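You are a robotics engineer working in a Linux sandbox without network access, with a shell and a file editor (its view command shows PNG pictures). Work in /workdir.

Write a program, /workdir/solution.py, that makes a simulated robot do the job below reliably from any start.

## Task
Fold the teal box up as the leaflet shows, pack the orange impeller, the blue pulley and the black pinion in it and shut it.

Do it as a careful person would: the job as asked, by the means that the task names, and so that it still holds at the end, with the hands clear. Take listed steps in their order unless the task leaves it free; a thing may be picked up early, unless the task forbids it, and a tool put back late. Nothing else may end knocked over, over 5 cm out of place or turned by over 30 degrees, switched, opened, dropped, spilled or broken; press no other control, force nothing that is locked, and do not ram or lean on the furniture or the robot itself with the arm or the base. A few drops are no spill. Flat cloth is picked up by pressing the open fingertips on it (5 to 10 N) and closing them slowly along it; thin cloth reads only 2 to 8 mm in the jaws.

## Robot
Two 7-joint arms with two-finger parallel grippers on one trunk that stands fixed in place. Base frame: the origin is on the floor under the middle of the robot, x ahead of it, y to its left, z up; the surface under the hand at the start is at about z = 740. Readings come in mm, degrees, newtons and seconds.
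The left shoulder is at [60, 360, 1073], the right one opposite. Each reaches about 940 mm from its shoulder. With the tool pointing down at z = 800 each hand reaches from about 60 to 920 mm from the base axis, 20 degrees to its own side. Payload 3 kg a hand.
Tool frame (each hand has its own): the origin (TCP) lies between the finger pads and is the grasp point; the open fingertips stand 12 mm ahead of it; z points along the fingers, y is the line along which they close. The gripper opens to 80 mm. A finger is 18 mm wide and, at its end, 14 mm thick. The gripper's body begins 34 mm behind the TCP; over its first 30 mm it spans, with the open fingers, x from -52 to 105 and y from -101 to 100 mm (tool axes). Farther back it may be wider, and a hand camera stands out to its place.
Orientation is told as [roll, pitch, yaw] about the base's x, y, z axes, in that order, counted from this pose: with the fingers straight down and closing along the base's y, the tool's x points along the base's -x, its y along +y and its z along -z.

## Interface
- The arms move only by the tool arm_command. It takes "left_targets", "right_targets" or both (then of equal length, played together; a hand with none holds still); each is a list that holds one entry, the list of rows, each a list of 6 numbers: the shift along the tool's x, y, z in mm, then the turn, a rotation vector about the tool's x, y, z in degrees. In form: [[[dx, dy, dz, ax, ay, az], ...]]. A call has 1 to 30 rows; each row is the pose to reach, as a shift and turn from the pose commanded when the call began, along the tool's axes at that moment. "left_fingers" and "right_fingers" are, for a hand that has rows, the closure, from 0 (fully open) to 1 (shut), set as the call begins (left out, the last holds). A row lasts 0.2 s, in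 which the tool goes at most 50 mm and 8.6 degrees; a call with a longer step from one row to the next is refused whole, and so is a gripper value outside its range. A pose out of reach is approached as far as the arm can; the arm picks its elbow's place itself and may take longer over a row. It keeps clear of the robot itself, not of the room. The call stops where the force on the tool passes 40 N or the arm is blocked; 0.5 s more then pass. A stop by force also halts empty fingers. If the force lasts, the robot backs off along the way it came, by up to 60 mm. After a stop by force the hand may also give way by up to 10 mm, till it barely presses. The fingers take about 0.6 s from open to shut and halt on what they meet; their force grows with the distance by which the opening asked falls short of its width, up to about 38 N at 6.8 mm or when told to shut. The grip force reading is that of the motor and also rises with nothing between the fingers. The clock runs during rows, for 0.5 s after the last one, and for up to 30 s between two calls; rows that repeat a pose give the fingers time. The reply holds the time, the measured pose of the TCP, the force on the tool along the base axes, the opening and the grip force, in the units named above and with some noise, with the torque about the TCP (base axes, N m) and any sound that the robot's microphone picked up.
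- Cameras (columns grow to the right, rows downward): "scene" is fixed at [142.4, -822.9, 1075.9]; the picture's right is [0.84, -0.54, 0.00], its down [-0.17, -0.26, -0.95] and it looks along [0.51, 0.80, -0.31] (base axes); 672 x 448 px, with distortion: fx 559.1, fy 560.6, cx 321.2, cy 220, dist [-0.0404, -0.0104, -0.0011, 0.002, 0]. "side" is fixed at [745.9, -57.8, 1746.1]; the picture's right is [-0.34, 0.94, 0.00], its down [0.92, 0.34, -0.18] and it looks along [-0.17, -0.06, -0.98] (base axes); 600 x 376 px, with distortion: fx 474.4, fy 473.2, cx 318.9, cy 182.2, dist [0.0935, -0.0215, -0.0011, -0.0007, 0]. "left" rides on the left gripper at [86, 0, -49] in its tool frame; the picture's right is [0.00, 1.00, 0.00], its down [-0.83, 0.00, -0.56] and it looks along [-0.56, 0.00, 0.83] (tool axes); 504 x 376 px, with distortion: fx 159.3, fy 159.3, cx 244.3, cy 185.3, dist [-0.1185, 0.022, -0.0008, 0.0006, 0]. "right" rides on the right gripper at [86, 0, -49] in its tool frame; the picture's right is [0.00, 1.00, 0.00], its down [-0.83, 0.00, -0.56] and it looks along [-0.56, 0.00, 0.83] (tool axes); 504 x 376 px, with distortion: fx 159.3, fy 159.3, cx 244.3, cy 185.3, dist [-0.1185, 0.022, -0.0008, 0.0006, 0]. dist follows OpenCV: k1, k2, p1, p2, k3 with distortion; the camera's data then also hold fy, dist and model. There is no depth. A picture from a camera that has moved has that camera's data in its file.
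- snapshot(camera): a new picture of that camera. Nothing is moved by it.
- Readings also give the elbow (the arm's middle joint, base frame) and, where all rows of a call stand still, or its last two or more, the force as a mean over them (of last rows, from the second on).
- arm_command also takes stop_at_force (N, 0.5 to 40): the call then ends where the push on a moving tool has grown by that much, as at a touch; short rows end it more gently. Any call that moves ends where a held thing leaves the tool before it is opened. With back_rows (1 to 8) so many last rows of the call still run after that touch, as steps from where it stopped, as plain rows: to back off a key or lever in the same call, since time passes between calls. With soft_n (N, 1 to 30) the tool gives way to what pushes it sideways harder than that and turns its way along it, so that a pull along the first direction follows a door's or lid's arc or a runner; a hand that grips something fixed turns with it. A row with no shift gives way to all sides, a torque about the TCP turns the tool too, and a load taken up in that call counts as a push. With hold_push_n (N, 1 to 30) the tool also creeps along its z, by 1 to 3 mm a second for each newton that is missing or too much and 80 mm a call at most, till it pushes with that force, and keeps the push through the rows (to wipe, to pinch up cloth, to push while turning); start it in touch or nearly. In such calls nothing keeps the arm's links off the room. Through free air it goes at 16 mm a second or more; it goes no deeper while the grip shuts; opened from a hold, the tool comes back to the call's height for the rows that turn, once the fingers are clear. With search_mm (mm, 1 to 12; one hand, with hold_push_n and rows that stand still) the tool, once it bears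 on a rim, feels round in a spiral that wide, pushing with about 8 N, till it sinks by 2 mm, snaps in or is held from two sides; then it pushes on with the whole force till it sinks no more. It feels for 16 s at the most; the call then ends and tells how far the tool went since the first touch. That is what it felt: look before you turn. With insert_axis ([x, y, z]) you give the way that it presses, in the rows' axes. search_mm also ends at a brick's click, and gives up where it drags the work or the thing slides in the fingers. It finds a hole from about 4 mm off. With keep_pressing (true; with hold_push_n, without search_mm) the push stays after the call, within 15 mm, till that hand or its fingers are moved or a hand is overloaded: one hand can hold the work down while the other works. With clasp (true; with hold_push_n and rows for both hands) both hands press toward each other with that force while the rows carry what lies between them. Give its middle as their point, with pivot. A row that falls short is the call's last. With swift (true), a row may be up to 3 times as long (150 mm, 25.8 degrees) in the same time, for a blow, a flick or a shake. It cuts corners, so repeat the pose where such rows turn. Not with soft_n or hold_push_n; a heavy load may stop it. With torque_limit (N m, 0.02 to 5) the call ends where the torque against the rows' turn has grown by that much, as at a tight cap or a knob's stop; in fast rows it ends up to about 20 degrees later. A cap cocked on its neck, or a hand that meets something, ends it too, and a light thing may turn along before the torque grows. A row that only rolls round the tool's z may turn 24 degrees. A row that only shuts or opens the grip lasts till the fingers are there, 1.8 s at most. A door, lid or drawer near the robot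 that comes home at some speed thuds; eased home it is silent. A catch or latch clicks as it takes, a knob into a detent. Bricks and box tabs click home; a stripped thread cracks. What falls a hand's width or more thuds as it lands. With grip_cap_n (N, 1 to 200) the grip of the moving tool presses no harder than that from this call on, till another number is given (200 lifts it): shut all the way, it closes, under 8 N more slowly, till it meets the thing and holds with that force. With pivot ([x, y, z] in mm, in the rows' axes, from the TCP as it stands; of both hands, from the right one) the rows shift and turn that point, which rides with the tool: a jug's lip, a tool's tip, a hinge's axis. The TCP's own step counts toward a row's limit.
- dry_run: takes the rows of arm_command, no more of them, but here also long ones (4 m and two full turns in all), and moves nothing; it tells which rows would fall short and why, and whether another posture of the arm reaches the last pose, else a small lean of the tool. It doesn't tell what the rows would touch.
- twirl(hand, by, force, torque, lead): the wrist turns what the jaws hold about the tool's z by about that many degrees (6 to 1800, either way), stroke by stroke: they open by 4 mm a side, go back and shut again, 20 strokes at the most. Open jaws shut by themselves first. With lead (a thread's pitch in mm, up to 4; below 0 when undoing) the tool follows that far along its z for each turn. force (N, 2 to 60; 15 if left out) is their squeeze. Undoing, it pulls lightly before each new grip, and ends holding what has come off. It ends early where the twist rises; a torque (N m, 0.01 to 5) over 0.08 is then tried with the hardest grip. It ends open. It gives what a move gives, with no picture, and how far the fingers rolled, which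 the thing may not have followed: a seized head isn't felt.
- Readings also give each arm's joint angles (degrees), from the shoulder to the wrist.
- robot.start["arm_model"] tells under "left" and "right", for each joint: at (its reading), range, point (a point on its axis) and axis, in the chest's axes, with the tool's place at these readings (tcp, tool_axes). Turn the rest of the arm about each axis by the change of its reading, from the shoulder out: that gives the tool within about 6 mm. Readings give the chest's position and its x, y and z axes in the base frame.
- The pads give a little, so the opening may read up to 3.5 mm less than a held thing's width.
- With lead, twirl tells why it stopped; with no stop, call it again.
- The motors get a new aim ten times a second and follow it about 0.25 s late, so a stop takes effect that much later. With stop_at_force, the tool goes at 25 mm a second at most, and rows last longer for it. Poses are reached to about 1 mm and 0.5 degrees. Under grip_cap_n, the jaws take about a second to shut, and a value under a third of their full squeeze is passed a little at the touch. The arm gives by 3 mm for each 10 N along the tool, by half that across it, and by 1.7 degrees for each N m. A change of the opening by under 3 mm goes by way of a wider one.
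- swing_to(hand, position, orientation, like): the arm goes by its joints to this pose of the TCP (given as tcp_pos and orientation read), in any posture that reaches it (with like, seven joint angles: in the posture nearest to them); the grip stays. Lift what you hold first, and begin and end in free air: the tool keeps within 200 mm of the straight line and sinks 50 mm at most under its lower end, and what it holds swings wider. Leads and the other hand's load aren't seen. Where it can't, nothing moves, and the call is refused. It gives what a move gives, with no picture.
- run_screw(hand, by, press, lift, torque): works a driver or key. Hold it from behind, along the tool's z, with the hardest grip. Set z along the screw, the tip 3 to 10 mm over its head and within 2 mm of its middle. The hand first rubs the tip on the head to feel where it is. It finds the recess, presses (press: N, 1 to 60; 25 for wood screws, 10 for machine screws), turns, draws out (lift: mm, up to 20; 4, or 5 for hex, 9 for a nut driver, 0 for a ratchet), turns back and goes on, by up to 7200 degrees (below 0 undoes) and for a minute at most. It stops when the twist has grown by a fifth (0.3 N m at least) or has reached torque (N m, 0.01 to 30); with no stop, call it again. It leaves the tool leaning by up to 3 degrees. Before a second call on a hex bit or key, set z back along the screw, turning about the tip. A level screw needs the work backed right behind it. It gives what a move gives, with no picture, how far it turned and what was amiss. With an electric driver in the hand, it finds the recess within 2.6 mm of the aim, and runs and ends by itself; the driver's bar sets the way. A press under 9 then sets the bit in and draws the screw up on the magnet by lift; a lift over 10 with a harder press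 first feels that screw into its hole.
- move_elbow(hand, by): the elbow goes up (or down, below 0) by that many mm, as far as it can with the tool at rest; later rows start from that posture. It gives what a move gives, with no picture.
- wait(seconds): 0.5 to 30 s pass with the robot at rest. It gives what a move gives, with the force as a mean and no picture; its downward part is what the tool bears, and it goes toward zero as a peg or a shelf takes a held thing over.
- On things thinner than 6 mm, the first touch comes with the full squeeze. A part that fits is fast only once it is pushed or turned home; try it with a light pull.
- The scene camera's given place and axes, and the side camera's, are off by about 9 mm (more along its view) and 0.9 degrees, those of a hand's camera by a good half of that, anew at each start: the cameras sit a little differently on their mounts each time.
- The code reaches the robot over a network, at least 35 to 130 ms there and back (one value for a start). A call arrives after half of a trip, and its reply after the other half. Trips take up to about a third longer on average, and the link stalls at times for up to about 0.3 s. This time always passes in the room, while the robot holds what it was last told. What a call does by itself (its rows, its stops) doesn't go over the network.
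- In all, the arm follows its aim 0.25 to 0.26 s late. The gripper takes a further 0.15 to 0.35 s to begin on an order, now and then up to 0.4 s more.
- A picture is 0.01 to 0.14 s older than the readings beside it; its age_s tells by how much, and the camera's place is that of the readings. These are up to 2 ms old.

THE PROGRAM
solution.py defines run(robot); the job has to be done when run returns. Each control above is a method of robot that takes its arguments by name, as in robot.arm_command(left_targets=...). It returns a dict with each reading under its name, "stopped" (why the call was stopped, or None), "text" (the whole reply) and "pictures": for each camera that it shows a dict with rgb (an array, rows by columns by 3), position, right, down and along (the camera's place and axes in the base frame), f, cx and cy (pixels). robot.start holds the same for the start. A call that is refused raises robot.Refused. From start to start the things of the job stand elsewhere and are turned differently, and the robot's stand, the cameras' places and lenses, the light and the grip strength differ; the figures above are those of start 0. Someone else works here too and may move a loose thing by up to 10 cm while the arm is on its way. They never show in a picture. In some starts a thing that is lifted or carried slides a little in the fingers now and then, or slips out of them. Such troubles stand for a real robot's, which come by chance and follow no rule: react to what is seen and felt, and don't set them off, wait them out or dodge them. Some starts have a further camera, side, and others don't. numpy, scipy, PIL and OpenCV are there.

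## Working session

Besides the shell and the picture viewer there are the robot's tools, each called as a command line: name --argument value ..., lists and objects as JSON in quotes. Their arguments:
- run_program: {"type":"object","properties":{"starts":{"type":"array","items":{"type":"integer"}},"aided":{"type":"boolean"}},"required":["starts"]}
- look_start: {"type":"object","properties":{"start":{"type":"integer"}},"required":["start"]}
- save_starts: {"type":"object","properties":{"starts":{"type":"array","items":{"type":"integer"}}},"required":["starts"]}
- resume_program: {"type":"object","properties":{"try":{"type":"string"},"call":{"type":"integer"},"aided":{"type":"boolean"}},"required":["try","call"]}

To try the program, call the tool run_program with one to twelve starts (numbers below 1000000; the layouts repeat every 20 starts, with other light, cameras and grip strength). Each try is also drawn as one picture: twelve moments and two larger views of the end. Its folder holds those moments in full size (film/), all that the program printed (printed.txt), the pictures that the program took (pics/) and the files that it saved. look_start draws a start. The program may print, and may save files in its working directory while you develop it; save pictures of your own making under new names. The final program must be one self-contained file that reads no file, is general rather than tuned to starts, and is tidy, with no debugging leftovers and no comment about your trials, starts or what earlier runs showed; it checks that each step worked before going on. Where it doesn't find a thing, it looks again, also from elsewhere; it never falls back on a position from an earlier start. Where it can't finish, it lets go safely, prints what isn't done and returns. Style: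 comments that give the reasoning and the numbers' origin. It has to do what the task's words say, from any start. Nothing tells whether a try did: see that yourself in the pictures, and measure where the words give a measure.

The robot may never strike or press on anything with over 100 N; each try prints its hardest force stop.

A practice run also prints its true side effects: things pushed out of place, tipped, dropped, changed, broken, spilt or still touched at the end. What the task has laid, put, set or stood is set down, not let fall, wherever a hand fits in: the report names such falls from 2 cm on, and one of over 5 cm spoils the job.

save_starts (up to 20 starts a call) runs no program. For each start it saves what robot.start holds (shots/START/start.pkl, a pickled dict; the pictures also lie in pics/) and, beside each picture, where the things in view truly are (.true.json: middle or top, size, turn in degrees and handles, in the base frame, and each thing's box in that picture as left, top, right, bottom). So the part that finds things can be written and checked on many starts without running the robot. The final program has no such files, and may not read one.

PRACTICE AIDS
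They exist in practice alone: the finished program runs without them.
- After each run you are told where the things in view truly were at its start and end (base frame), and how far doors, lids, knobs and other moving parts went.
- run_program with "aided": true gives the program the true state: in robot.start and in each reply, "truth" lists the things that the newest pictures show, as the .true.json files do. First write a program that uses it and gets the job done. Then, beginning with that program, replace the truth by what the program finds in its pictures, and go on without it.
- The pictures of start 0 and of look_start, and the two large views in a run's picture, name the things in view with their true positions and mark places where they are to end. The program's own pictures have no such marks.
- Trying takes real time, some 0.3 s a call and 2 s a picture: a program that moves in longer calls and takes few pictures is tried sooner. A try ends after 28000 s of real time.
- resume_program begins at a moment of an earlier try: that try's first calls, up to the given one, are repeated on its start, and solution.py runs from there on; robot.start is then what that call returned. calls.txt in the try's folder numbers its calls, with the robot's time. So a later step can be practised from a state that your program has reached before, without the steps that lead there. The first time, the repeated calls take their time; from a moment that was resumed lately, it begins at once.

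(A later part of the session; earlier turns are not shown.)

run_program --starts '[164,165,166,167,168,169,170,171,172,173,174,175]' --aided true

```text
start 164: the program ran to its end; ended at 933 s after 564 calls; force stops 0; side effects: none; picture: runs/081_start164/film.png
truly, at the start (base frame, mm): teal box middle [462.0, -231.0, 741.0], turned 164.0 degrees; orange impeller middle [560.0, 32.0, 752.0], turned -116.0 degrees; teal box inside top [462.0, -233.0, 743.0], turned 164.0 degrees; blue pulley middle [421.0, 93.0, 753.0], turned -171.0 degrees; black pinion middle [497.0, 112.0, 753.0], turned -96.0 degrees; teal box back wall middle [431.0, -339.0, 741.0], turned to -0.0 degrees (shut 90.0, open 0.0); teal box left side middle [565.0, -260.0, 741.0], turned to -0.0 degrees (shut 90.0, open 0.0); teal box left back ear middle [535.0, -368.0, 741.0], turned to 0.0 degrees (shut 90.0, open 0.0); teal box right side middle [359.0, -202.0, 741.0], turned to -0.0 degrees (shut 90.0, open 0.0); teal box right back ear middle [329.0, -309.0, 741.0], turned to 0.0 degrees (shut 90.0, open 0.0); teal box front wall middle [493.0, -123.0, 741.0], turned to -0.0 degrees (shut 90.0, open 0.0); teal box lid middle [402.0, -442.0, 741.0], turned to -0.0 degrees (shut 90.0, open 0.0); teal box left front ear middle [596.0, -152.0, 741.0], turned to -0.0 degrees (shut 90.0, open 0.0); teal box wall top middle [501.0, -95.0, 741.0], turned to -0.0 degrees (shut 90.0, open 0.0); teal box left lid wing middle [495.0, -472.0, 741.0], turned to 0.0 degrees (shut 90.0, open 0.0); teal box right front ear middle [390.0, -94.0, 741.0], turned to -0.0 degrees (shut 90.0, open 0.0)
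truly, at the end (base frame, mm): teal box middle [517.0, -47.0, 741.0], turned -179.0 degrees; orange impeller middle [551.0, -62.0, 755.0], turned -114.0 degrees; teal box inside top [517.0, -48.0, 743.0], turned -179.0 degrees; blue pulley middle [516.0, -12.0, 756.0], turned 100.0 degrees; black pinion middle [485.0, -63.0, 756.0], turned -95.0 degrees; teal box wall top middle [516.0, 37.0, 793.0], turned to 81.3 degrees (shut 90.0, open 0.0); teal box front wall middle [516.0, 40.0, 767.0], turned to 89.5 degrees (shut 90.0, open 0.0); teal box inner wall middle [516.0, 33.0, 768.0], turned to 97.8 degrees (shut 90.0, open 0.0); teal box lid flap middle [516.0, 30.0, 765.0], turned to 88.5 degrees (shut 90.0, open 0.0); teal box left front ear middle [568.0, 38.0, 767.0], turned to 89.6 degrees (shut 90.0, open 0.0); teal box right front ear middle [463.0, 36.0, 767.0], turned to 89.6 degrees (shut 90.0, open 0.0); teal box back wall middle [519.0, -133.0, 767.0], turned to 90.5 degrees (shut 90.0, open 0.0); teal box lid middle [517.0, -51.0, 789.0], turned to 91.8 degrees (shut 90.0, open 0.0); teal box right back ear middle [466.0, -130.0, 767.0], turned to 91.8 degrees (shut 90.0, open 0.0); teal box left back ear middle [572.0, -128.0, 767.0], turned to 91.7 degrees (shut 90.0, open 0.0); teal box left lid wing middle [595.0, -47.0, 769.0], turned to 87.9 degrees (shut 90.0, open 0.0)
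truly, parts that move: teal box back wall turns from 90 (shut) to 0 (open) degrees: -0 at the start, -0.4 to 90.6 on the way, 90.5 at the end; teal box left side turns from 90 (shut) to 0 (open) degrees: -0 at the start, -0 to 146 on the way, 89.5 at the end; teal box left back ear turns from 90 (shut) to 0 (open) degrees: 0 at the start, -25.2 to 172 on the way, 91.7 at the end; teal box right side turns from 90 (shut) to 0 (open) degrees: -0 at the start, -0 to 149.8 on the way, 89.5 at the end; teal box right back ear turns from 90 (shut) to 0 (open) degrees: 0 at the start, -37.4 to 172 on the way, 91.8 at the end; teal box front wall turns from 90 (shut) to 0 (open) degrees: -0 at the start, -0 to 90.6 on the way, 89.5 at the end; teal box lid turns from 90 (shut) to 0 (open) degrees: -0 at the start, -1.7 to 91.8 on the way, 91.8 at the end; teal box left front ear turns from 90 (shut) to 0 (open) degrees: -0 at the start, -25.3 to 151.1 on the way, 89.6 at the end
ALL STEPS DONE

start 165: the program ran to its end; ended at 930 s after 570 calls; force stops 0; side effects: none; picture: runs/081_start165/film.png
truly, at the start (base frame, mm): teal box middle [517.0, -173.0, 741.0], turned 178.0 degrees; orange impeller middle [746.0, 88.0, 752.0], turned -34.0 degrees; teal box inside top [517.0, -175.0, 743.0], turned 178.0 degrees; blue pulley middle [518.0, 101.0, 753.0], turned -56.0 degrees; black pinion middle [649.0, 82.0, 753.0], turned 37.0 degrees; teal box back wall middle [512.0, -285.0, 741.0], turned to -0.0 degrees (shut 90.0, open 0.0); teal box lid middle [508.0, -392.0, 741.0], turned to 0.0 degrees (shut 90.0, open 0.0); teal box right back ear middle [406.0, -280.0, 741.0], turned to 0.0 degrees (shut 90.0, open 0.0); teal box right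 lid wing middle [411.0, -391.0, 741.0], turned to 0.0 degrees (shut 90.0, open 0.0); teal box left back ear middle [619.0, -289.0, 741.0], turned to 0.0 degrees (shut 90.0, open 0.0); teal box left lid wing middle [605.0, -399.0, 741.0], turned to 0.0 degrees (shut 90.0, open 0.0); teal box right side middle [410.0, -169.0, 741.0], turned to -0.0 degrees (shut 90.0, open 0.0); teal box lid flap middle [504.0, -494.0, 741.0], turned to 0.0 degrees (shut 90.0, open 0.0); teal box left side middle [624.0, -177.0, 741.0], turned to -0.0 degrees (shut 90.0, open 0.0); teal box inner wall middle [524.0, -3.0, 741.0], turned to -0.0 degrees (shut 90.0, open 0.0); teal box wall top middle [523.0, -32.0, 741.0], turned to -0.0 degrees (shut 90.0, open 0.0)
truly, at the end (base frame, mm): teal box middle [518.0, -46.0, 741.0], turned -179.0 degrees; orange impeller middle [554.0, -62.0, 755.0], turned -33.0 degrees; teal box inside top [518.0, -48.0, 743.0], turned -179.0 degrees; blue pulley middle [519.0, -9.0, 756.0], turned -150.0 degrees; black pinion middle [487.0, -61.0, 756.0], turned 52.0 degrees; teal box wall top middle [517.0, 37.0, 793.0], turned to 80.4 degrees (shut 90.0, open 0.0); teal box front wall middle [517.0, 40.0, 767.0], turned to 89.5 degrees (shut 90.0, open 0.0); teal box inner wall middle [517.0, 33.0, 768.0], turned to 98.6 degrees (shut 90.0, open 0.0); teal box lid flap middle [517.0, 30.0, 765.0], turned to 88.5 degrees (shut 90.0, open 0.0); teal box left front ear middle [569.0, 38.0, 767.0], turned to 89.6 degrees (shut 90.0, open 0.0); teal box right front ear middle [464.0, 36.0, 767.0], turned to 89.6 degrees (shut 90.0, open 0.0); teal box back wall middle [520.0, -133.0, 767.0], turned to 90.5 degrees (shut 90.0, open 0.0); teal box lid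 middle [518.0, -51.0, 789.0], turned to 91.8 degrees (shut 90.0, open 0.0); teal box right back ear middle [466.0, -129.0, 767.0], turned to 92.1 degrees (shut 90.0, open 0.0); teal box left back ear middle [573.0, -128.0, 767.0], turned to 90.7 degrees (shut 90.0, open 0.0); teal box left lid wing middle [596.0, -47.0, 769.0], turned to 87.9 degrees (shut 90.0, open 0.0)
truly, parts that move: teal box back wall turns from 90 (shut) to 0 (open) degrees: -0 at the start, -0.3 to 90.5 on the way, 90.5 at the end; teal box lid turns from 90 (shut) to 0 (open) degrees: 0 at the start, -3.9 to 91.8 on the way, 91.8 at the end; teal box right back ear turns from 90 (shut) to 0 (open) degrees: 0 at the start, -36.6 to 172.1 on the way, 92.1 at the end; teal box right lid wing turns from 90 (shut) to 0 (open) degrees: 0 at the start, 0 to 172 on the way, 92 at the end; teal box left back ear turns from 90 (shut) to 0 (open) degrees: 0 at the start, -24.7 to 172 on the way, 90.7 at the end; teal box left lid wing turns from 90 (shut) to 0 (open) degrees: 0 at the start, 0 to 91 on the way, 87.9 at the end; teal box right side turns from 90 (shut) to 0 (open) degrees: -0 at the start, -0 to 149.6 on the way, 89.5 at the end; teal box lid flap turns from 90 (shut) to 0 (open) degrees: 0 at the start, 0 to 151.2 on the way, 88.5 at the end
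Trying to fold a side: the pulley isn't in the hand
ALL STEPS DONE

start 166: the program ran to its end; ended at 858 s after 534 calls; force stops 0; side effects: none; picture: runs/081_start166/film.png
truly, at the start (base frame, mm): teal box middle [634.0, -141.0, 741.0], turned 146.0 degrees; orange impeller middle [729.0, 137.0, 752.0], turned 121.0 degrees; teal box inside top [634.0, -143.0, 743.0], turned 146.0 degrees; blue pulley middle [420.0, 29.0, 753.0], turned -98.0 degrees; black pinion middle [489.0, 184.0, 753.0], turned -101.0 degrees; teal box right back ear middle [483.0, -175.0, 741.0], turned to 0.0 degrees (shut 90.0, open 0.0); teal box right lid wing middle [430.0, -272.0, 741.0], turned to 0.0 degrees (shut 90.0, open 0.0); teal box back wall middle [572.0, -235.0, 741.0], turned to -0.0 degrees (shut 90.0, open 0.0); teal box lid middle [512.0, -323.0, 741.0], turned to 0.0 degrees (shut 90.0, open 0.0); teal box right side middle [545.0, -82.0, 741.0], turned to -0.0 degrees (shut 90.0, open 0.0); teal box lid flap middle [455.0, -408.0, 741.0], turned to 0.0 degrees (shut 90.0, open 0.0); teal box left lid wing middle [591.0, -380.0, 741.0], turned to 0.0 degrees (shut 90.0, open 0.0); teal box left back ear middle [661.0, -294.0, 741.0], turned to 0.0 degrees (shut 90.0, open 0.0); teal box right front ear middle [608.0, 12.0, 741.0], turned to -0.0 degrees (shut 90.0, open 0.0); teal box inner wall middle [729.0, -1.0, 741.0], turned to -0.0 degrees (shut 90.0, open 0.0); teal box left side middle [723.0, -201.0, 741.0], turned to -0.0 degrees (shut 90.0, open 0.0)
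truly, at the end (base frame, mm): teal box middle [519.0, -45.0, 741.0], turned 178.0 degrees; orange impeller middle [550.0, -62.0, 755.0], turned 119.0 degrees; teal box inside top [519.0, -47.0, 743.0], turned 178.0 degrees; blue pulley middle [521.0, -9.0, 756.0], turned 169.0 degrees; black pinion middle [485.0, -60.0, 756.0], turned -104.0 degrees; teal box wall top middle [522.0, 38.0, 793.0], turned to 79.5 degrees (shut 90.0, open 0.0); teal box front wall middle [522.0, 42.0, 767.0], turned to 89.5 degrees (shut 90.0, open 0.0); teal box inner wall middle [522.0, 35.0, 769.0], turned to 99.5 degrees (shut 90.0, open 0.0); teal box right front ear middle [470.0, 40.0, 767.0], turned to 89.6 degrees (shut 90.0, open 0.0); teal box lid flap middle [522.0, 31.0, 765.0], turned to 88.6 degrees (shut 90.0, open 0.0); teal box left front ear middle [575.0, 36.0, 767.0], turned to 89.6 degrees (shut 90.0, open 0.0); teal box back wall middle [515.0, -131.0, 767.0], turned to 90.5 degrees (shut 90.0, open 0.0); teal box left back ear middle [568.0, -130.0, 767.0], turned to 90.4 degrees (shut 90.0, open 0.0); teal box lid middle [518.0, -50.0, 789.0], turned to 91.8 degrees (shut 90.0, open 0.0); teal box right back ear middle [462.0, -125.0, 767.0], turned to 92.2 degrees (shut 90.0, open 0.0); teal box right lid wing middle [443.0, -44.0, 769.0], turned to 92.8 degrees (shut 90.0, open 0.0)
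truly, parts that move: teal box right back ear turns from 90 (shut) to 0 (open) degrees: 0 at the start, -31.1 to 172 on the way, 92.2 at the end; teal box right lid wing turns from 90 (shut) to 0 (open) degrees: 0 at the start, -0.1 to 172 on the way, 92.8 at the end; teal box back wall turns from 90 (shut) to 0 (open) degrees: -0 at the start, -0.4 to 90.5 on the way, 90.5 at the end; teal box lid turns from 90 (shut) to 0 (open) degrees: 0 at the start, -3.9 to 91.8 on the way, 91.8 at the end; teal box right side turns from 90 (shut) to 0 (open) degrees: -0 at the start, -0 to 148.1 on the way, 89.5 at the end; teal box lid flap turns from 90 (shut) to 0 (open) degrees: 0 at the start, 0 to 151.6 on the way, 88.6 at the end; teal box left lid wing turns from 90 (shut) to 0 (open) degrees: 0 at the start, 0 to 92.1 on the way, 87.9 at the end; teal box left back ear turns from 90 (shut) to 0 (open) degrees: 0 at the start, -27.1 to 172 on the way, 90.4 at the end
ALL STEPS DONE

start 167: the program ran to its end; ended at 918 s after 550 calls; force stops 1, the hardest at 40 N; side effects: none; picture: runs/081_start167/film.png
truly, at the start (base frame, mm): teal box middle [562.0, -63.0, 742.0], turned 176.0 degrees; orange impeller middle [437.0, 135.0, 752.0], turned 78.0 degrees; teal box inside top [562.0, -65.0, 743.0], turned 176.0 degrees; blue pulley middle [511.0, 227.0, 753.0], turned 36.0 degrees; black pinion middle [713.0, 214.0, 753.0], turned 7.0 degrees; teal box back wall middle [555.0, -175.0, 742.0], turned to -0.1 degrees (shut 90.0, open 0.0); teal box left back ear middle [662.0, -181.0, 742.0], turned to -0.0 degrees (shut 90.0, open 0.0); teal box right back ear middle [448.0, -168.0, 742.0], turned to -0.0 degrees (shut 90.0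, open 0.0); teal box left side middle [669.0, -70.0, 742.0], turned to -0.0 degrees (shut 90.0, open 0.0); teal box right side middle [455.0, -56.0, 742.0], turned to -0.0 degrees (shut 90.0, open 0.0); teal box lid middle [548.0, -282.0, 741.0], turned to 0.1 degrees (shut 90.0, open 0.0); teal box left lid wing middle [645.0, -291.0, 741.0], turned to 0.0 degrees (shut 90.0, open 0.0); teal box right lid wing middle [451.0, -279.0, 741.0], turned to 0.0 degrees (shut 90.0, open 0.0); teal box front wall middle [569.0, 49.0, 742.0], turned to 0.0 degrees (shut 90.0, open 0.0); teal box wall top middle [571.0, 78.0, 742.0], turned to 0.0 degrees (shut 90.0, open 0.0); teal box left front ear middle [676.0, 42.0, 742.0], turned to 0.0 degrees (shut 90.0, open 0.0)
truly, at the end (base frame, mm): teal box middle [520.0, -50.0, 741.0], turned -180.0 degrees; orange impeller middle [553.0, -63.0, 755.0], turned 78.0 degrees; teal box inside top [520.0, -52.0, 743.0], turned -180.0 degrees; blue pulley middle [522.0, -17.0, 756.0], turned -54.0 degrees; black pinion middle [487.0, -64.0, 756.0], turned 7.0 degrees; teal box wall top middle [519.0, 33.0, 793.0], turned to 78.6 degrees (shut 90.0, open 0.0); teal box front wall middle [519.0, 37.0, 767.0], turned to 89.6 degrees (shut 90.0, open 0.0); teal box inner wall middle [519.0, 30.0, 769.0], turned to 100.5 degrees (shut 90.0, open 0.0); teal box lid flap middle [519.0, 26.0, 765.0], turned to 88.5 degrees (shut 90.0, open 0.0); teal box left front ear middle [572.0, 33.0, 767.0], turned to 89.6 degrees (shut 90.0, open 0.0); teal box right front ear middle [467.0, 33.0, 767.0], turned to 89.6 degrees (shut 90.0, open 0.0); teal box back wall middle [520.0, -136.0, 767.0], turned to 90.5 degrees (shut 90.0, open 0.0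); teal box lid middle [520.0, -55.0, 789.0], turned to 91.8 degrees (shut 90.0, open 0.0); teal box right back ear middle [466.0, -133.0, 767.0], turned to 91.6 degrees (shut 90.0, open 0.0); teal box left back ear middle [573.0, -132.0, 767.0], turned to 92.2 degrees (shut 90.0, open 0.0); teal box left lid wing middle [597.0, -52.0, 769.0], turned to 87.9 degrees (shut 90.0, open 0.0)
truly, parts that move: teal box back wall turns from 90 (shut) to 0 (open) degrees: -0.1 at the start, -0.4 to 90.6 on the way, 90.5 at the end; teal box left back ear turns from 90 (shut) to 0 (open) degrees: -0 at the start, -25.8 to 172 on the way, 92.2 at the end; teal box right back ear turns from 90 (shut) to 0 (open) degrees: -0 at the start, -38.4 to 172 on the way, 91.6 at the end; teal box left side turns from 90 (shut) to 0 (open) degrees: -0 at the start, -0 to 146.2 on the way, 89.5 at the end; teal box right side turns from 90 (shut) to 0 (open) degrees: -0 at the start, -0 to 150.1 on the way, 89.5 at the end; teal box lid turns from 90 (shut) to 0 (open) degrees: 0.1 at the start, -1.9 to 91.8 on the way, 91.8 at the end; teal box left lid wing turns from 90 (shut) to 0 (open) degrees: 0 at the start, 0 to 90.9 on the way, 87.9 at the end; teal box right lid wing turns from 90 (shut) to 0 (open) degrees: 0 at the start, -0.1 to 172 on the way, 92 at the end
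ALL STEPS DONE

start 168: the program ran to its end; ended at 937 s after 565 calls; force stops 0; side effects: none; picture: runs/081_start168/film.png
truly, at the start (base frame, mm): teal box middle [505.0, -224.0, 742.0], turned -169.0 degrees; orange impeller middle [418.0, 25.0, 752.0], turned -133.0 degrees; teal box inside top [505.0, -225.0, 743.0], turned -169.0 degrees; blue pulley middle [581.0, 70.0, 753.0], turned -46.0 degrees; black pinion middle [684.0, -7.0, 753.0], turned 130.0 degrees; teal box back wall middle [527.0, -334.0, 742.0], turned to -0.1 degrees (shut 90.0, open 0.0); teal box lid middle [548.0, -438.0, 741.0], turned to 0.1 degrees (shut 90.0, open 0.0); teal box left back ear middle [632.0, -312.0, 742.0], turned to -0.0 degrees (shut 90.0, open 0.0); teal box right back ear middle [422.0, -354.0, 742.0], turned to -0.0 degrees (shut 90.0, open 0.0); teal box left lid wing middle [644.0, -423.0, 741.0], turned to 0.0 degrees (shut 90.0, open 0.0); teal box right lid wing middle [454.0, -461.0, 741.0], turned to 0.0 degrees (shut 90.0, open 0.0); teal box left side middle [610.0, -202.0, 742.0], turned to -0.0 degrees (shut 90.0, open 0.0); teal box right side middle [400.0, -245.0, 742.0], turned to -0.0 degrees (shut 90.0, open 0.0); teal box lid flap middle [569.0, -539.0, 741.0], turned to -0.0 degrees (shut 90.0, open 0.0); teal box left front ear middle [588.0, -92.0, 742.0], turned to 0.0 degrees (shut 90.0, open 0.0); teal box inner wall middle [471.0, -57.0, 742.0], turned to 0.0 degrees (shut 90.0, open 0.0)
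truly, at the end (base frame, mm): teal box middle [515.0, -44.0, 741.0], turned -180.0 degrees; orange impeller middle [549.0, -58.0, 755.0], turned -118.0 degrees; teal box inside top [515.0, -46.0, 743.0], turned -180.0 degrees; blue pulley middle [516.0, -9.0, 756.0], turned -45.0 degrees; black pinion middle [483.0, -56.0, 756.0], turned 131.0 degrees; teal box wall top middle [514.0, 39.0, 793.0], turned to 80.1 degrees (shut 90.0, open 0.0); teal box front wall middle [514.0, 43.0, 767.0], turned to 89.5 degrees (shut 90.0, open 0.0); teal box inner wall middle [514.0, 36.0, 768.0], turned to 99.0 degrees (shut 90.0, open 0.0); teal box left front ear middle [567.0, 40.0, 767.0], turned to 89.6 degrees (shut 90.0, open 0.0); teal box right front ear middle [462.0, 39.0, 767.0], turned to 89.6 degrees (shut 90.0, open 0.0); teal box back wall middle [516.0, -130.0, 767.0], turned to 90.5 degrees (shut 90.0, open 0.0); teal box lid middle [515.0, -49.0, 789.0], turned to 91.8 degrees (shut 90.0, open 0.0); teal box left back ear middle [569.0, -126.0, 767.0], turned to 91.8 degrees (shut 90.0, open 0.0); teal box right back ear middle [462.0, -127.0, 767.0], turned to 92.1 degrees (shut 90.0, open 0.0); teal box left lid wing middle [593.0, -45.0, 769.0], turned to 87.9 degrees (shut 90.0, open 0.0); teal box right lid wing middle [439.0, -47.0, 769.0], turned to 92.5 degrees (shut 90.0, open 0.0)
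truly, parts that move: teal box back wall turns from 90 (shut) to 0 (open) degrees: -0.1 at the start, -0.3 to 90.6 on the way, 90.5 at the end; teal box lid turns from 90 (shut) to 0 (open) degrees: 0.1 at the start, -3.9 to 91.8 on the way, 91.8 at the end; teal box left back ear turns from 90 (shut) to 0 (open) degrees: -0 at the start, -28.2 to 172 on the way, 91.8 at the end; teal box right back ear turns from 90 (shut) to 0 (open) degrees: -0 at the start, -40.5 to 172 on the way, 92.1 at the end; teal box left lid wing turns from 90 (shut) to 0 (open) degrees: 0 at the start, 0 to 91.2 on the way, 87.9 at the end; teal box right lid wing turns from 90 (shut) to 0 (open) degrees: 0 at the start, 0 to 172 on the way, 92.5 at the end; teal box left side turns from 90 (shut) to 0 (open) degrees: -0 at the start, -0 to 147.4 on the way, 89.5 at the end; teal box right side turns from 90 (shut) to 0 (open) degrees: -0 at the start, -0 to 150.6 on the way, 89.5 at the end
ALL STEPS DONE

start 169: the program ran to its end; ended at 898 s after 535 calls; force stops 0; side effects: none; picture: runs/081_start169/film.png
truly, at the start (base frame, mm): teal box middle [648.0, -223.0, 742.0], turned -176.0 degrees; orange impeller middle [558.0, 130.0, 752.0], turned -9.0 degrees; teal box inside top [648.0, -225.0, 743.0], turned -176.0 degrees; blue pulley middle [799.0, 151.0, 753.0], turned 85.0 degrees; black pinion middle [624.0, 35.0, 753.0], turned -134.0 degrees; teal box right side middle [541.0, -230.0, 742.0], turned to -0.0 degrees (shut 90.0, open 0.0); teal box right back ear middle [548.0, -342.0, 742.0], turned to -0.0 degrees (shut 90.0, open 0.0); teal box right front ear middle [533.0, -118.0, 742.0], turned to 0.0 degrees (shut 90.0, open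 0.0); teal box back wall middle [655.0, -335.0, 742.0], turned to -0.1 degrees (shut 90.0, open 0.0); teal box front wall middle [640.0, -111.0, 742.0], turned to 0.0 degrees (shut 90.0, open 0.0); teal box inner wall middle [636.0, -54.0, 742.0], turned to 0.0 degrees (shut 90.0, open 0.0); teal box right lid wing middle [566.0, -452.0, 741.0], turned to 0.0 degrees (shut 90.0, open 0.0); teal box wall top middle [638.0, -82.0, 742.0], turned to 0.0 degrees (shut 90.0, open 0.0); teal box lid middle [662.0, -442.0, 741.0], turned to 0.1 degrees (shut 90.0, open 0.0); teal box left side middle [755.0, -216.0, 742.0], turned to -0.0 degrees (shut 90.0, open 0.0); teal box left back ear middle [762.0, -328.0, 742.0], turned to -0.0 degrees (shut 90.0, open 0.0)
truly, at the end (base frame, mm): teal box middle [523.0, -45.0, 741.0], turned 177.0 degrees; orange impeller middle [556.0, -60.0, 755.0], turned -12.0 degrees; teal box inside top [523.0, -46.0, 743.0], turned 177.0 degrees; blue pulley middle [528.0, -8.0, 756.0], turned 7.0 degrees; black pinion middle [489.0, -57.0, 756.0], turned -123.0 degrees; teal box wall top middle [527.0, 39.0, 793.0], turned to 81.2 degrees (shut 90.0, open 0.0); teal box front wall middle [527.0, 42.0, 767.0], turned to 89.5 degrees (shut 90.0, open 0.0); teal box inner wall middle [527.0, 35.0, 768.0], turned to 97.9 degrees (shut 90.0, open 0.0); teal box right front ear middle [475.0, 41.0, 767.0], turned to 89.6 degrees (shut 90.0, open 0.0); teal box lid flap middle [527.0, 32.0, 765.0], turned to 88.5 degrees (shut 90.0, open 0.0); teal box left front ear middle [580.0, 36.0, 767.0], turned to 89.6 degrees (shut 90.0, open 0.0); teal box back wall middle [519.0, -131.0, 767.0], turned to 90.5 degrees (shut 90.0, open 0.0); teal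 box left back ear middle [573.0, -130.0, 767.0], turned to 91.0 degrees (shut 90.0, open 0.0); teal box lid middle [523.0, -49.0, 789.0], turned to 91.8 degrees (shut 90.0, open 0.0); teal box right back ear middle [467.0, -124.0, 767.0], turned to 92.3 degrees (shut 90.0, open 0.0); teal box right lid wing middle [447.0, -43.0, 769.0], turned to 92.9 degrees (shut 90.0, open 0.0)
truly, parts that move: teal box right side turns from 90 (shut) to 0 (open) degrees: -0 at the start, -0 to 149.3 on the way, 89.5 at the end; teal box right back ear turns from 90 (shut) to 0 (open) degrees: -0 at the start, -35.8 to 172.1 on the way, 92.3 at the end; teal box right front ear turns from 90 (shut) to 0 (open) degrees: 0 at the start, -35.9 to 150.7 on the way, 89.6 at the end; teal box back wall turns from 90 (shut) to 0 (open) degrees: -0.1 at the start, -0.2 to 90.5 on the way, 90.5 at the end; teal box front wall turns from 90 (shut) to 0 (open) degrees: 0 at the start, -0.1 to 90.6 on the way, 89.5 at the end; teal box inner wall turns from 90 (shut) to 0 (open) degrees: 0 at the start, 0 to 110 on the way, 97.9 at the end; teal box right lid wing turns from 90 (shut) to 0 (open) degrees: 0 at the start, -0.2 to 172 on the way, 92.9 at the end; teal box wall top turns from 90 (shut) to 0 (open) degrees: 0 at the start, 0 to 94.5 on the way, 81.2 at the end
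ALL STEPS DONE

start 170: the program ran to its end; ended at 960 s after 569 calls; force stops 0; side effects: none; picture: runs/081_start170/film.png
truly, at the start (base frame, mm): teal box middle [590.0, -52.0, 741.0], turned -172.0 degrees; orange impeller middle [569.0, 101.0, 755.0], turned -179.0 degrees; teal box inside top [590.0, -54.0, 743.0], turned -172.0 degrees; blue pulley middle [584.0, 201.0, 753.0], turned 113.0 degrees; black pinion middle [769.0, 100.0, 753.0], turned -104.0 degrees; teal box right lid wing middle [523.0, -285.0, 741.0], turned to 0.0 degrees (shut 90.0, open 0.0); teal box lid middle [619.0, -269.0, 741.0], turned to 0.0 degrees (shut 90.0, open 0.0); teal box right back ear middle [499.0, -177.0, 741.0], turned to 0.0 degrees (shut 90.0, open 0.0); teal box back wall middle [605.0, -163.0, 741.0], turned to -0.0 degrees (shut 90.0, open 0.0); teal box inner wall middle [568.0, 116.0, 741.0], turned to 0.0 degrees (shut 90.0, open 0.0); teal box wall top middle [572.0, 88.0, 741.0], turned to 0.0 degrees (shut 90.0, open 0.0); teal box lid flap middle [632.0, -371.0, 741.0], turned to 0.0 degrees (shut 90.0, open 0.0); teal box front wall middle [575.0, 59.0, 741.0], turned to -0.0 degrees (shut 90.0, open 0.0); teal box left lid wing middle [715.0, -260.0, 741.0], turned to 0.0 degrees (shut 90.0, open 0.0); teal box left back ear middle [711.0, -149.0, 741.0], turned to 0.0 degrees (shut 90.0, open 0.0); teal box right side middle [484.0, -66.0, 741.0], turned to 0.0 degrees (shut 90.0, open 0.0)
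truly, at the end (base frame, mm): teal box middle [518.0, -47.0, 741.0], turned -179.0 degrees; orange impeller middle [550.0, -65.0, 755.0], turned -178.0 degrees; teal box inside top [518.0, -49.0, 743.0], turned -179.0 degrees; blue pulley middle [518.0, -7.0, 756.0], turned 24.0 degrees; black pinion middle [486.0, -62.0, 756.0], turned -103.0 degrees; teal box wall top middle [515.0, 36.0, 793.0], turned to 80.8 degrees (shut 90.0, open 0.0); teal box front wall middle [515.0, 40.0, 767.0], turned to 89.5 degrees (shut 90.0, open 0.0); teal box inner wall middle [516.0, 32.0, 768.0], turned to 98.3 degrees (shut 90.0, open 0.0); teal box lid flap middle [516.0, 29.0, 766.0], turned to 89.0 degrees (shut 90.0, open 0.0); teal box left front ear middle [568.0, 37.0, 767.0], turned to 89.6 degrees (shut 90.0, open 0.0); teal box right front ear middle [463.0, 35.0, 767.0], turned to 89.6 degrees (shut 90.0, open 0.0); teal box back wall middle [520.0, -134.0, 767.0], turned to 90.5 degrees (shut 90.0, open 0.0); teal box lid middle [518.0, -52.0, 790.0], turned to 91.3 degrees (shut 90.0, open 0.0); teal box right back ear middle [466.0, -130.0, 767.0], turned to 92.6 degrees (shut 90.0, open 0.0); teal box left back ear middle [573.0, -128.0, 767.0], turned to 91.8 degrees (shut 90.0, open 0.0); teal box left lid wing middle [595.0, -47.0, 770.0], turned to 87.9 degrees (shut 90.0, open 0.0)
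truly, parts that move: teal box right lid wing turns from 90 (shut) to 0 (open) degrees: 0 at the start, 0 to 172 on the way, 92.3 at the end; teal box lid turns from 90 (shut) to 0 (open) degrees: 0 at the start, -3.8 to 91.3 on the way, 91.3 at the end; teal box right back ear turns from 90 (shut) to 0 (open) degrees: 0 at the start, -35.9 to 172.1 on the way, 92.6 at the end; teal box back wall turns from 90 (shut) to 0 (open) degrees: -0 at the start, -0.4 to 90.6 on the way, 90.5 at the end; teal box inner wall turns from 90 (shut) to 0 (open) degrees: 0 at the start, 0 to 109.7 on the way, 98.3 at the end; teal box wall top turns from 90 (shut) to 0 (open) degrees: 0 at the start, 0 to 95 on the way, 80.8 at the end; teal box lid flap turns from 90 (shut) to 0 (open) degrees: 0 at the start, 0 to 150.2 on the way, 89 at the end; teal box front wall turns from 90 (shut) to 0 (open) degrees: -0 at the start, -0.1 to 90.6 on the way, 89.5 at the end
ALL STEPS DONE

start 171: the program ran to its end; ended at 891 s after 537 calls; force stops 0; side effects: none; picture: runs/081_start171/film.png
truly, at the start (base frame, mm): teal box middle [594.0, -193.0, 742.0], turned -169.0 degrees; orange impeller middle [613.0, 176.0, 752.0], turned -46.0 degrees; teal box inside top [594.0, -195.0, 743.0], turned -169.0 degrees; blue pulley middle [684.0, 90.0, 753.0], turned 144.0 degrees; black pinion middle [520.0, 135.0, 753.0], turned 175.0 degrees; teal box right side middle [489.0, -214.0, 742.0], turned to -0.0 degrees (shut 90.0, open 0.0); teal box right back ear middle [511.0, -323.0, 742.0], turned to -0.0 degrees (shut 90.0, open 0.0); teal box back wall middle [616.0, -303.0, 742.0], turned to -0.1 degrees (shut 90.0, open 0.0); teal box right front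 ear middle [467.0, -103.0, 742.0], turned to 0.0 degrees (shut 90.0, open 0.0); teal box right lid wing middle [542.0, -430.0, 741.0], turned to 0.0 degrees (shut 90.0, open 0.0); teal box front wall middle [573.0, -83.0, 742.0], turned to 0.0 degrees (shut 90.0, open 0.0); teal box lid middle [636.0, -408.0, 741.0], turned to 0.1 degrees (shut 90.0, open 0.0); teal box left side middle [699.0, -172.0, 742.0], turned to -0.0 degrees (shut 90.0, open 0.0); teal box left back ear middle [721.0, -282.0, 742.0], turned to -0.0 degrees (shut 90.0, open 0.0); teal box wall top middle [567.0, -54.0, 742.0], turned to 0.0 degrees (shut 90.0, open 0.0); teal box inner wall middle [561.0, -27.0, 742.0], turned to 0.0 degrees (shut 90.0, open 0.0)
truly, at the end (base frame, mm): teal box middle [514.0, -46.0, 741.0], turned 178.0 degrees; orange impeller middle [548.0, -61.0, 755.0], turned -47.0 degrees; teal box inside top [514.0, -48.0, 743.0], turned 178.0 degrees; blue pulley middle [514.0, -15.0, 756.0], turned 23.0 degrees; black pinion middle [483.0, -65.0, 756.0], turned -155.0 degrees; teal box wall top middle [516.0, 37.0, 793.0], turned to 80.7 degrees (shut 90.0, open 0.0); teal box front wall middle [516.0, 41.0, 767.0], turned to 89.5 degrees (shut 90.0, open 0.0); teal box inner wall middle [516.0, 33.0, 768.0], turned to 98.4 degrees (shut 90.0, open 0.0); teal box lid flap middle [516.0, 30.0, 766.0], turned to 89.0 degrees (shut 90.0, open 0.0); teal box right front ear middle [464.0, 39.0, 767.0], turned to 89.6 degrees (shut 90.0, open 0.0); teal box left front ear middle [569.0, 36.0, 767.0], turned to 89.6 degrees (shut 90.0, open 0.0); teal box back wall middle [512.0, -133.0, 767.0], turned to 90.6 degrees (shut 90.0, open 0.0); teal box lid middle [514.0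, -51.0, 790.0], turned to 91.3 degrees (shut 90.0, open 0.0); teal box left back ear middle [565.0, -130.0, 767.0], turned to 92.4 degrees (shut 90.0, open 0.0); teal box right lid wing middle [438.0, -46.0, 770.0], turned to 92.0 degrees (shut 90.0, open 0.0); teal box right side middle [432.0, -44.0, 767.0], turned to 89.5 degrees (shut 90.0, open 0.0)
truly, parts that move: teal box right side turns from 90 (shut) to 0 (open) degrees: -0 at the start, -0 to 149.8 on the way, 89.5 at the end; teal box right back ear turns from 90 (shut) to 0 (open) degrees: -0 at the start, -37.7 to 172 on the way, 92.8 at the end; teal box back wall turns from 90 (shut) to 0 (open) degrees: -0.1 at the start, -0.6 to 90.6 on the way, 90.6 at the end; teal box right front ear turns from 90 (shut) to 0 (open) degrees: 0 at the start, -37.8 to 150.3 on the way, 89.6 at the end; teal box right lid wing turns from 90 (shut) to 0 (open) degrees: 0 at the start, 0 to 172 on the way, 92 at the end; teal box front wall turns from 90 (shut) to 0 (open) degrees: 0 at the start, -0.1 to 90.9 on the way, 89.5 at the end; teal box lid turns from 90 (shut) to 0 (open) degrees: 0.1 at the start, -3.9 to 91.3 on the way, 91.3 at the end; teal box left side turns from 90 (shut) to 0 (open) degrees: -0 at the start, -0 to 146.5 on the way, 89.5 at the end
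ALL STEPS DONE

start 172: the program ran to its end; ended at 1008 s after 591 calls; force stops 1, the hardest at 40 N; side effects: none; picture: runs/081_start172/film.png
truly, at the start (base frame, mm): teal box middle [490.0, -113.0, 742.0], turned -153.0 degrees; orange impeller middle [437.0, 178.0, 752.0], turned 144.0 degrees; teal box inside top [491.0, -114.0, 743.0], turned -153.0 degrees; blue pulley middle [646.0, 100.0, 753.0], turned 5.0 degrees; black pinion middle [557.0, 146.0, 753.0], turned 136.0 degrees; teal box left back ear middle [636.0, -165.0, 742.0], turned to -0.0 degrees (shut 90.0, open 0.0); teal box back wall middle [541.0, -213.0, 742.0], turned to -0.1 degrees (shut 90.0, open 0.0); teal box left lid wing middle [677.0, -268.0, 741.0], turned to 0.0 degrees (shut 90.0, open 0.0); teal box left side middle [586.0, -65.0, 742.0], turned to -0.0 degrees (shut 90.0, open 0.0); teal box lid middle [589.0, -309.0, 741.0], turned to 0.1 degrees (shut 90.0, open 0.0); box leaflet middle [864.0, -95.0, 873.0], turned -100.0 degrees; teal box right back ear middle [445.0, -261.0, 742.0], turned to -0.0 degrees (shut 90.0, open 0.0); teal box right lid wing middle [504.0, -355.0, 741.0], turned to 0.0 degrees (shut 90.0, open 0.0); teal box lid flap middle [634.0, -400.0, 741.0], turned to -0.0 degrees (shut 90.0, open 0.0); teal box right side middle [395.0, -161.0, 742.0], turned to -0.0 degrees (shut 90.0, open 0.0); teal box left front ear middle [536.0, 36.0, 742.0], turned to 0.0 degrees (shut 90.0, open 0.0)
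truly, at the end (base frame, mm): teal box middle [522.0, -46.0, 741.0], turned -179.0 degrees; orange impeller middle [555.0, -59.0, 755.0], turned 145.0 degrees; teal box inside top [522.0, -47.0, 743.0], turned -179.0 degrees; blue pulley middle [522.0, -11.0, 756.0], turned 0.0 degrees; black pinion middle [489.0, -61.0, 756.0], turned 136.0 degrees; teal box wall top middle [521.0, 38.0, 793.0], turned to 79.7 degrees (shut 90.0, open 0.0); teal box front wall middle [521.0, 41.0, 767.0], turned to 89.5 degrees (shut 90.0, open 0.0); teal box inner wall middle [521.0, 34.0, 769.0], turned to 99.4 degrees (shut 90.0, open 0.0); teal box left front ear middle [573.0, 39.0, 767.0], turned to 89.6 degrees (shut 90.0, open 0.0); teal box right front ear middle [468.0, 37.0, 767.0], turned to 89.6 degrees (shut 90.0, open 0.0); teal box back wall middle [524.0, -132.0, 767.0], turned to 90.5 degrees (shut 90.0, open 0.0); teal box lid middle [522.0, -50.0, 789.0], turned to 91.8 degrees (shut 90.0, open 0.0); teal box right back ear middle [470.0, -129.0, 767.0], turned to 91.9 degrees (shut 90.0, open 0.0); teal box left back ear middle [577.0, -128.0, 767.0], turned to 90.5 degrees (shut 90.0, open 0.0); teal box left lid wing middle [600.0, -46.0, 769.0], turned to 87.9 degrees (shut 90.0, open 0.0); teal box left side middle [604.0, -44.0, 767.0], turned to 89.5 degrees (shut 90.0, open 0.0)
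truly, parts that move: teal box left back ear turns from 90 (shut) to 0 (open) degrees: -0 at the start, -27 to 172.1 on the way, 90.5 at the end; teal box back wall turns from 90 (shut) to 0 (open) degrees: -0.1 at the start, -0.4 to 90.5 on the way, 90.5 at the end; teal box left lid wing turns from 90 (shut) to 0 (open) degrees: 0 at the start, 0 to 93.7 on the way, 87.9 at the end; teal box left side turns from 90 (shut) to 0 (open) degrees: -0 at the start, -0 to 146.6 on the way, 89.5 at the end; teal box lid turns from 90 (shut) to 0 (open) degrees: 0.1 at the start, -3.6 to 91.8 on the way, 91.8 at the end; teal box right back ear turns from 90 (shut) to 0 (open) degrees: -0 at the start, -38.5 to 172.1 on the way, 91.9 at the end; teal box right lid wing turns from 90 (shut) to 0 (open) degrees: 0 at the start, -0.1 to 172 on the way, 91.7 at the end; teal box lid flap turns from 90 (shut) to 0 (open) degrees: -0 at the start, -0 to 150 on the way, 88.5 at the end
Trying to pack the pulley: the pulley isn't in the hand
ALL STEPS DONE

start 173: the program ran to its end; ended at 895 s after 556 calls; force stops 0; side effects: none; picture: runs/081_start173/film.png
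truly, at the start (base frame, mm): teal box middle [513.0, -187.0, 741.0], turned 158.0 degrees; orange impeller middle [743.0, 111.0, 752.0], turned 117.0 degrees; teal box inside top [512.0, -189.0, 743.0], turned 158.0 degrees; blue pulley middle [637.0, 160.0, 753.0], turned -136.0 degrees; black pinion middle [570.0, 73.0, 753.0], turned 179.0 degrees; teal box back wall middle [471.0, -291.0, 741.0], turned to -0.0 degrees (shut 90.0, open 0.0); teal box right back ear middle [372.0, -251.0, 741.0], turned to 0.0 degrees (shut 90.0, open 0.0); teal box left back ear middle [571.0, -330.0, 741.0], turned to 0.0 degrees (shut 90.0, open 0.0); teal box lid middle [432.0, -391.0, 741.0], turned to 0.0 degrees (shut 90.0, open 0.0); teal box right side middle [413.0, -147.0, 741.0], turned to -0.0 degrees (shut 90.0, open 0.0); teal box right lid wing middle [341.0, -358.0, 741.0], turned to 0.0 degrees (shut 90.0, open 0.0); teal box left side middle [612.0, -227.0, 741.0], turned to -0.0 degrees (shut 90.0, open 0.0); teal box left lid wing middle [521.0, -430.0, 741.0], turned to 0.0 degrees (shut 90.0, open 0.0); teal box front wall middle [554.0, -83.0, 741.0], turned to -0.0 degrees (shut 90.0, open 0.0); teal box right front ear middle [455.0, -43.0, 741.0], turned to -0.0 degrees (shut 90.0, open 0.0); teal box lid flap middle [394.0, -486.0, 741.0], turned to 0.0 degrees (shut 90.0, open 0.0)
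truly, at the end (base frame, mm): teal box middle [519.0, -46.0, 741.0], turned -179.0 degrees; orange impeller middle [552.0, -59.0, 755.0], turned 117.0 degrees; teal box inside top [519.0, -48.0, 743.0], turned -179.0 degrees; blue pulley middle [518.0, -10.0, 756.0], turned 136.0 degrees; black pinion middle [486.0, -61.0, 756.0], turned 178.0 degrees; teal box wall top middle [519.0, 37.0, 793.0], turned to 79.7 degrees (shut 90.0, open 0.0); teal box front wall middle [518.0, 40.0, 767.0], turned to 89.5 degrees (shut 90.0, open 0.0); teal box inner wall middle [519.0, 33.0, 769.0], turned to 99.4 degrees (shut 90.0, open 0.0); teal box lid flap middle [519.0, 30.0, 765.0], turned to 88.5 degrees (shut 90.0, open 0.0); teal box left front ear middle [571.0, 38.0, 767.0], turned to 89.6 degrees (shut 90.0, open 0.0); teal box right front ear middle [466.0, 37.0, 767.0], turned to 89.6 degrees (shut 90.0, open 0.0); teal box back wall middle [520.0, -133.0, 767.0], turned to 90.5 degrees (shut 90.0, open 0.0); teal box lid middle [519.0, -51.0, 789.0], turned to 91.8 degrees (shut 90.0, open 0.0); teal box right back ear middle [467.0, -129.0, 767.0], turned to 92.2 degrees (shut 90.0, open 0.0); teal box left back ear middle [573.0, -128.0, 767.0], turned to 91.8 degrees (shut 90.0, open 0.0); teal box left lid wing middle [597.0, -48.0, 769.0], turned to 87.9 degrees (shut 90.0, open 0.0)
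truly, parts that move: teal box back wall turns from 90 (shut) to 0 (open) degrees: -0 at the start, -0.4 to 90.6 on the way, 90.5 at the end; teal box right back ear turns from 90 (shut) to 0 (open) degrees: 0 at the start, -33.4 to 172 on the way, 92.2 at the end; teal box left back ear turns from 90 (shut) to 0 (open) degrees: 0 at the start, -25.5 to 172 on the way, 91.8 at the end; teal box lid turns from 90 (shut) to 0 (open) degrees: 0 at the start, -1.9 to 91.8 on the way, 91.8 at the end; teal box right side turns from 90 (shut) to 0 (open) degrees: -0 at the start, -0 to 148.7 on the way, 89.5 at the end; teal box right lid wing turns from 90 (shut) to 0 (open) degrees: 0 at the start, -0.1 to 172 on the way, 91.7 at the end; teal box left side turns from 90 (shut) to 0 (open) degrees: -0 at the start, -0 to 146.2 on the way, 89.5 at the end; teal box left lid wing turns from 90 (shut) to 0 (open) degrees: 0 at the start, 0 to 91.2 on the way, 87.9 at the end
ALL STEPS DONE

start 174: the program ran to its end; ended at 895 s after 545 calls; force stops 0; side effects: none; picture: runs/081_start174/film.png
truly, at the start (base frame, mm): teal box middle [628.0, -177.0, 742.0], turned 165.0 degrees; orange impeller middle [483.0, 95.0, 752.0], turned -8.0 degrees; teal box inside top [627.0, -179.0, 743.0], turned 165.0 degrees; blue pulley middle [779.0, 44.0, 753.0], turned -33.0 degrees; black pinion middle [683.0, 104.0, 753.0], turned 117.0 degrees; teal box right back ear middle [495.0, -257.0, 742.0], turned to -0.0 degrees (shut 90.0, open 0.0); teal box right side middle [524.0, -149.0, 742.0], turned to -0.0 degrees (shut 90.0, open 0.0); teal box back wall middle [598.0, -285.0, 742.0], turned to -0.1 degrees (shut 90.0, open 0.0); teal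 box right lid wing middle [475.0, -366.0, 741.0], turned to 0.0 degrees (shut 90.0, open 0.0); teal box lid middle [570.0, -389.0, 741.0], turned to 0.1 degrees (shut 90.0, open 0.0); teal box right front ear middle [554.0, -40.0, 742.0], turned to 0.0 degrees (shut 90.0, open 0.0); teal box front wall middle [657.0, -69.0, 742.0], turned to 0.0 degrees (shut 90.0, open 0.0); teal box left back ear middle [701.0, -313.0, 742.0], turned to -0.0 degrees (shut 90.0, open 0.0); teal box left side middle [731.0, -205.0, 742.0], turned to -0.0 degrees (shut 90.0, open 0.0); teal box wall top middle [665.0, -41.0, 742.0], turned to 0.0 degrees (shut 90.0, open 0.0); teal box left lid wing middle [662.0, -417.0, 741.0], turned to 0.0 degrees (shut 90.0, open 0.0)
truly, at the end (base frame, mm): teal box middle [535.0, -47.0, 741.0], turned -180.0 degrees; orange impeller middle [570.0, -65.0, 755.0], turned -8.0 degrees; teal box inside top [535.0, -48.0, 743.0], turned -180.0 degrees; blue pulley middle [535.0, -12.0, 756.0], turned -123.0 degrees; black pinion middle [503.0, -63.0, 756.0], turned 132.0 degrees; teal box wall top middle [535.0, 37.0, 793.0], turned to 80.4 degrees (shut 90.0, open 0.0); teal box front wall middle [535.0, 40.0, 767.0], turned to 89.5 degrees (shut 90.0, open 0.0); teal box inner wall middle [535.0, 33.0, 768.0], turned to 98.7 degrees (shut 90.0, open 0.0); teal box lid flap middle [535.0, 30.0, 765.0], turned to 88.5 degrees (shut 90.0, open 0.0); teal box left front ear middle [587.0, 37.0, 767.0], turned to 89.6 degrees (shut 90.0, open 0.0); teal box right front ear middle [482.0, 37.0, 767.0], turned to 89.6 degrees (shut 90.0, open 0.0); teal box back wall middle [535.0, -133.0, 767.0], turned to 90.5 degrees (shut 90.0, open 0.0); teal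 box lid middle [535.0, -51.0, 789.0], turned to 91.8 degrees (shut 90.0, open 0.0); teal box left back ear middle [588.0, -129.0, 767.0], turned to 91.3 degrees (shut 90.0, open 0.0); teal box right back ear middle [482.0, -129.0, 767.0], turned to 92.3 degrees (shut 90.0, open 0.0); teal box right lid wing middle [459.0, -49.0, 769.0], turned to 92.4 degrees (shut 90.0, open 0.0)
truly, parts that move: teal box right back ear turns from 90 (shut) to 0 (open) degrees: -0 at the start, -34.1 to 172 on the way, 92.3 at the end; teal box right side turns from 90 (shut) to 0 (open) degrees: -0 at the start, -0 to 148.9 on the way, 89.5 at the end; teal box back wall turns from 90 (shut) to 0 (open) degrees: -0.1 at the start, -0.5 to 90.6 on the way, 90.5 at the end; teal box right lid wing turns from 90 (shut) to 0 (open) degrees: 0 at the start, 0 to 172 on the way, 92.4 at the end; teal box lid turns from 90 (shut) to 0 (open) degrees: 0.1 at the start, -4.5 to 91.8 on the way, 91.8 at the end; teal box right front ear turns from 90 (shut) to 0 (open) degrees: 0 at the start, -34.2 to 150.4 on the way, 89.6 at the end; teal box front wall turns from 90 (shut) to 0 (open) degrees: 0 at the start, -0.1 to 90.7 on the way, 89.5 at the end; teal box left back ear turns from 90 (shut) to 0 (open) degrees: -0 at the start, -27.1 to 172 on the way, 91.3 at the end
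ALL STEPS DONE

start 175: the program ran to its end; ended at 993 s after 580 calls; force stops 0; side effects: none; picture: runs/081_start175/film.png
truly, at the start (base frame, mm): teal box middle [534.0, -124.0, 742.0], turned 174.0 degrees; orange impeller middle [432.0, 88.0, 752.0], turned -19.0 degrees; teal box inside top [534.0, -126.0, 743.0], turned 174.0 degrees; blue pulley middle [701.0, 48.0, 753.0], turned 83.0 degrees; black pinion middle [683.0, -52.0, 755.0], turned 173.0 degrees; teal box right back ear middle [416.0, -225.0, 742.0], turned to 0.0 degrees (shut 90.0, open 0.0); teal box right lid wing middle [415.0, -336.0, 741.0], turned to 0.0 degrees (shut 90.0, open 0.0); teal box back wall middle [522.0, -236.0, 742.0], turned to -0.0 degrees (shut 90.0, open 0.0); teal box lid middle [512.0, -343.0, 742.0], turned to 0.0 degrees (shut 90.0, open 0.0); teal box right side middle [427.0, -114.0, 742.0], turned to 0.0 degrees (shut 90.0, open 0.0); teal box left lid wing middle [608.0, -356.0, 742.0], turned to -0.0 degrees (shut 90.0, open 0.0); teal box lid flap middle [501.0, -444.0, 741.0], turned to 0.0 degrees (shut 90.0, open 0.0); teal box left back ear middle [629.0, -247.0, 742.0], turned to 0.0 degrees (shut 90.0, open 0.0); teal box left side middle [641.0, -135.0, 741.0], turned to -0.0 degrees (shut 90.0, open 0.0); teal box inner wall middle [551.0, 44.0, 742.0], turned to -0.0 degrees (shut 90.0, open 0.0); teal box right front ear middle [439.0, -2.0, 741.0], turned to 0.0 degrees (shut 90.0, open 0.0)
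truly, at the end (base frame, mm): teal box middle [517.0, -45.0, 741.0], turned -179.0 degrees; orange impeller middle [552.0, -59.0, 755.0], turned 74.0 degrees; teal box inside top [517.0, -47.0, 743.0], turned -179.0 degrees; blue pulley middle [516.0, -12.0, 756.0], turned -6.0 degrees; black pinion middle [485.0, -62.0, 756.0], turned 174.0 degrees; teal box wall top middle [516.0, 38.0, 793.0], turned to 80.0 degrees (shut 90.0, open 0.0); teal box front wall middle [516.0, 42.0, 767.0], turned to 89.5 degrees (shut 90.0, open 0.0); teal box inner wall middle [516.0, 35.0, 769.0], turned to 99.1 degrees (shut 90.0, open 0.0); teal box left front ear middle [568.0, 39.0, 767.0], turned to 89.6 degrees (shut 90.0, open 0.0); teal box right front ear middle [463.0, 37.0, 767.0], turned to 89.6 degrees (shut 90.0, open 0.0); teal box back wall middle [519.0, -131.0, 767.0], turned to 90.5 degrees (shut 90.0, open 0.0); teal box lid middle [517.0, -50.0, 789.0], turned to 91.8 degrees (shut 90.0, open 0.0); teal box right back ear middle [466.0, -128.0, 767.0], turned to 92.1 degrees (shut 90.0, open 0.0); teal box left back ear middle [572.0, -126.0, 767.0], turned to 92.2 degrees (shut 90.0, open 0.0); teal box left lid wing middle [595.0, -46.0, 769.0], turned to 87.9 degrees (shut 90.0, open 0.0); teal box left side middle [599.0, -43.0, 767.0], turned to 89.5 degrees (shut 90.0, open 0.0)
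truly, parts that move: teal box right back ear turns from 90 (shut) to 0 (open) degrees: 0 at the start, -37 to 172 on the way, 92.1 at the end; teal box right lid wing turns from 90 (shut) to 0 (open) degrees: 0 at the start, -0.1 to 172 on the way, 91.8 at the end; teal box back wall turns from 90 (shut) to 0 (open) degrees: -0 at the start, -0.3 to 90.6 on the way, 90.5 at the end; teal box lid turns from 90 (shut) to 0 (open) degrees: 0 at the start, -1.8 to 91.8 on the way, 91.8 at the end; teal box right side turns from 90 (shut) to 0 (open) degrees: 0 at the start, 0 to 149.7 on the way, 89.5 at the end; teal box left lid wing turns from 90 (shut) to 0 (open) degrees: -0 at the start, -0 to 92 on the way, 87.9 at the end; teal box lid flap turns from 90 (shut) to 0 (open) degrees: 0 at the start, 0 to 151.6 on the way, 88.5 at the end; teal box left back ear turns from 90 (shut) to 0 (open) degrees: 0 at the start, -23.1 to 172 on the way, 92.2 at the end
ALL STEPS DONE
```

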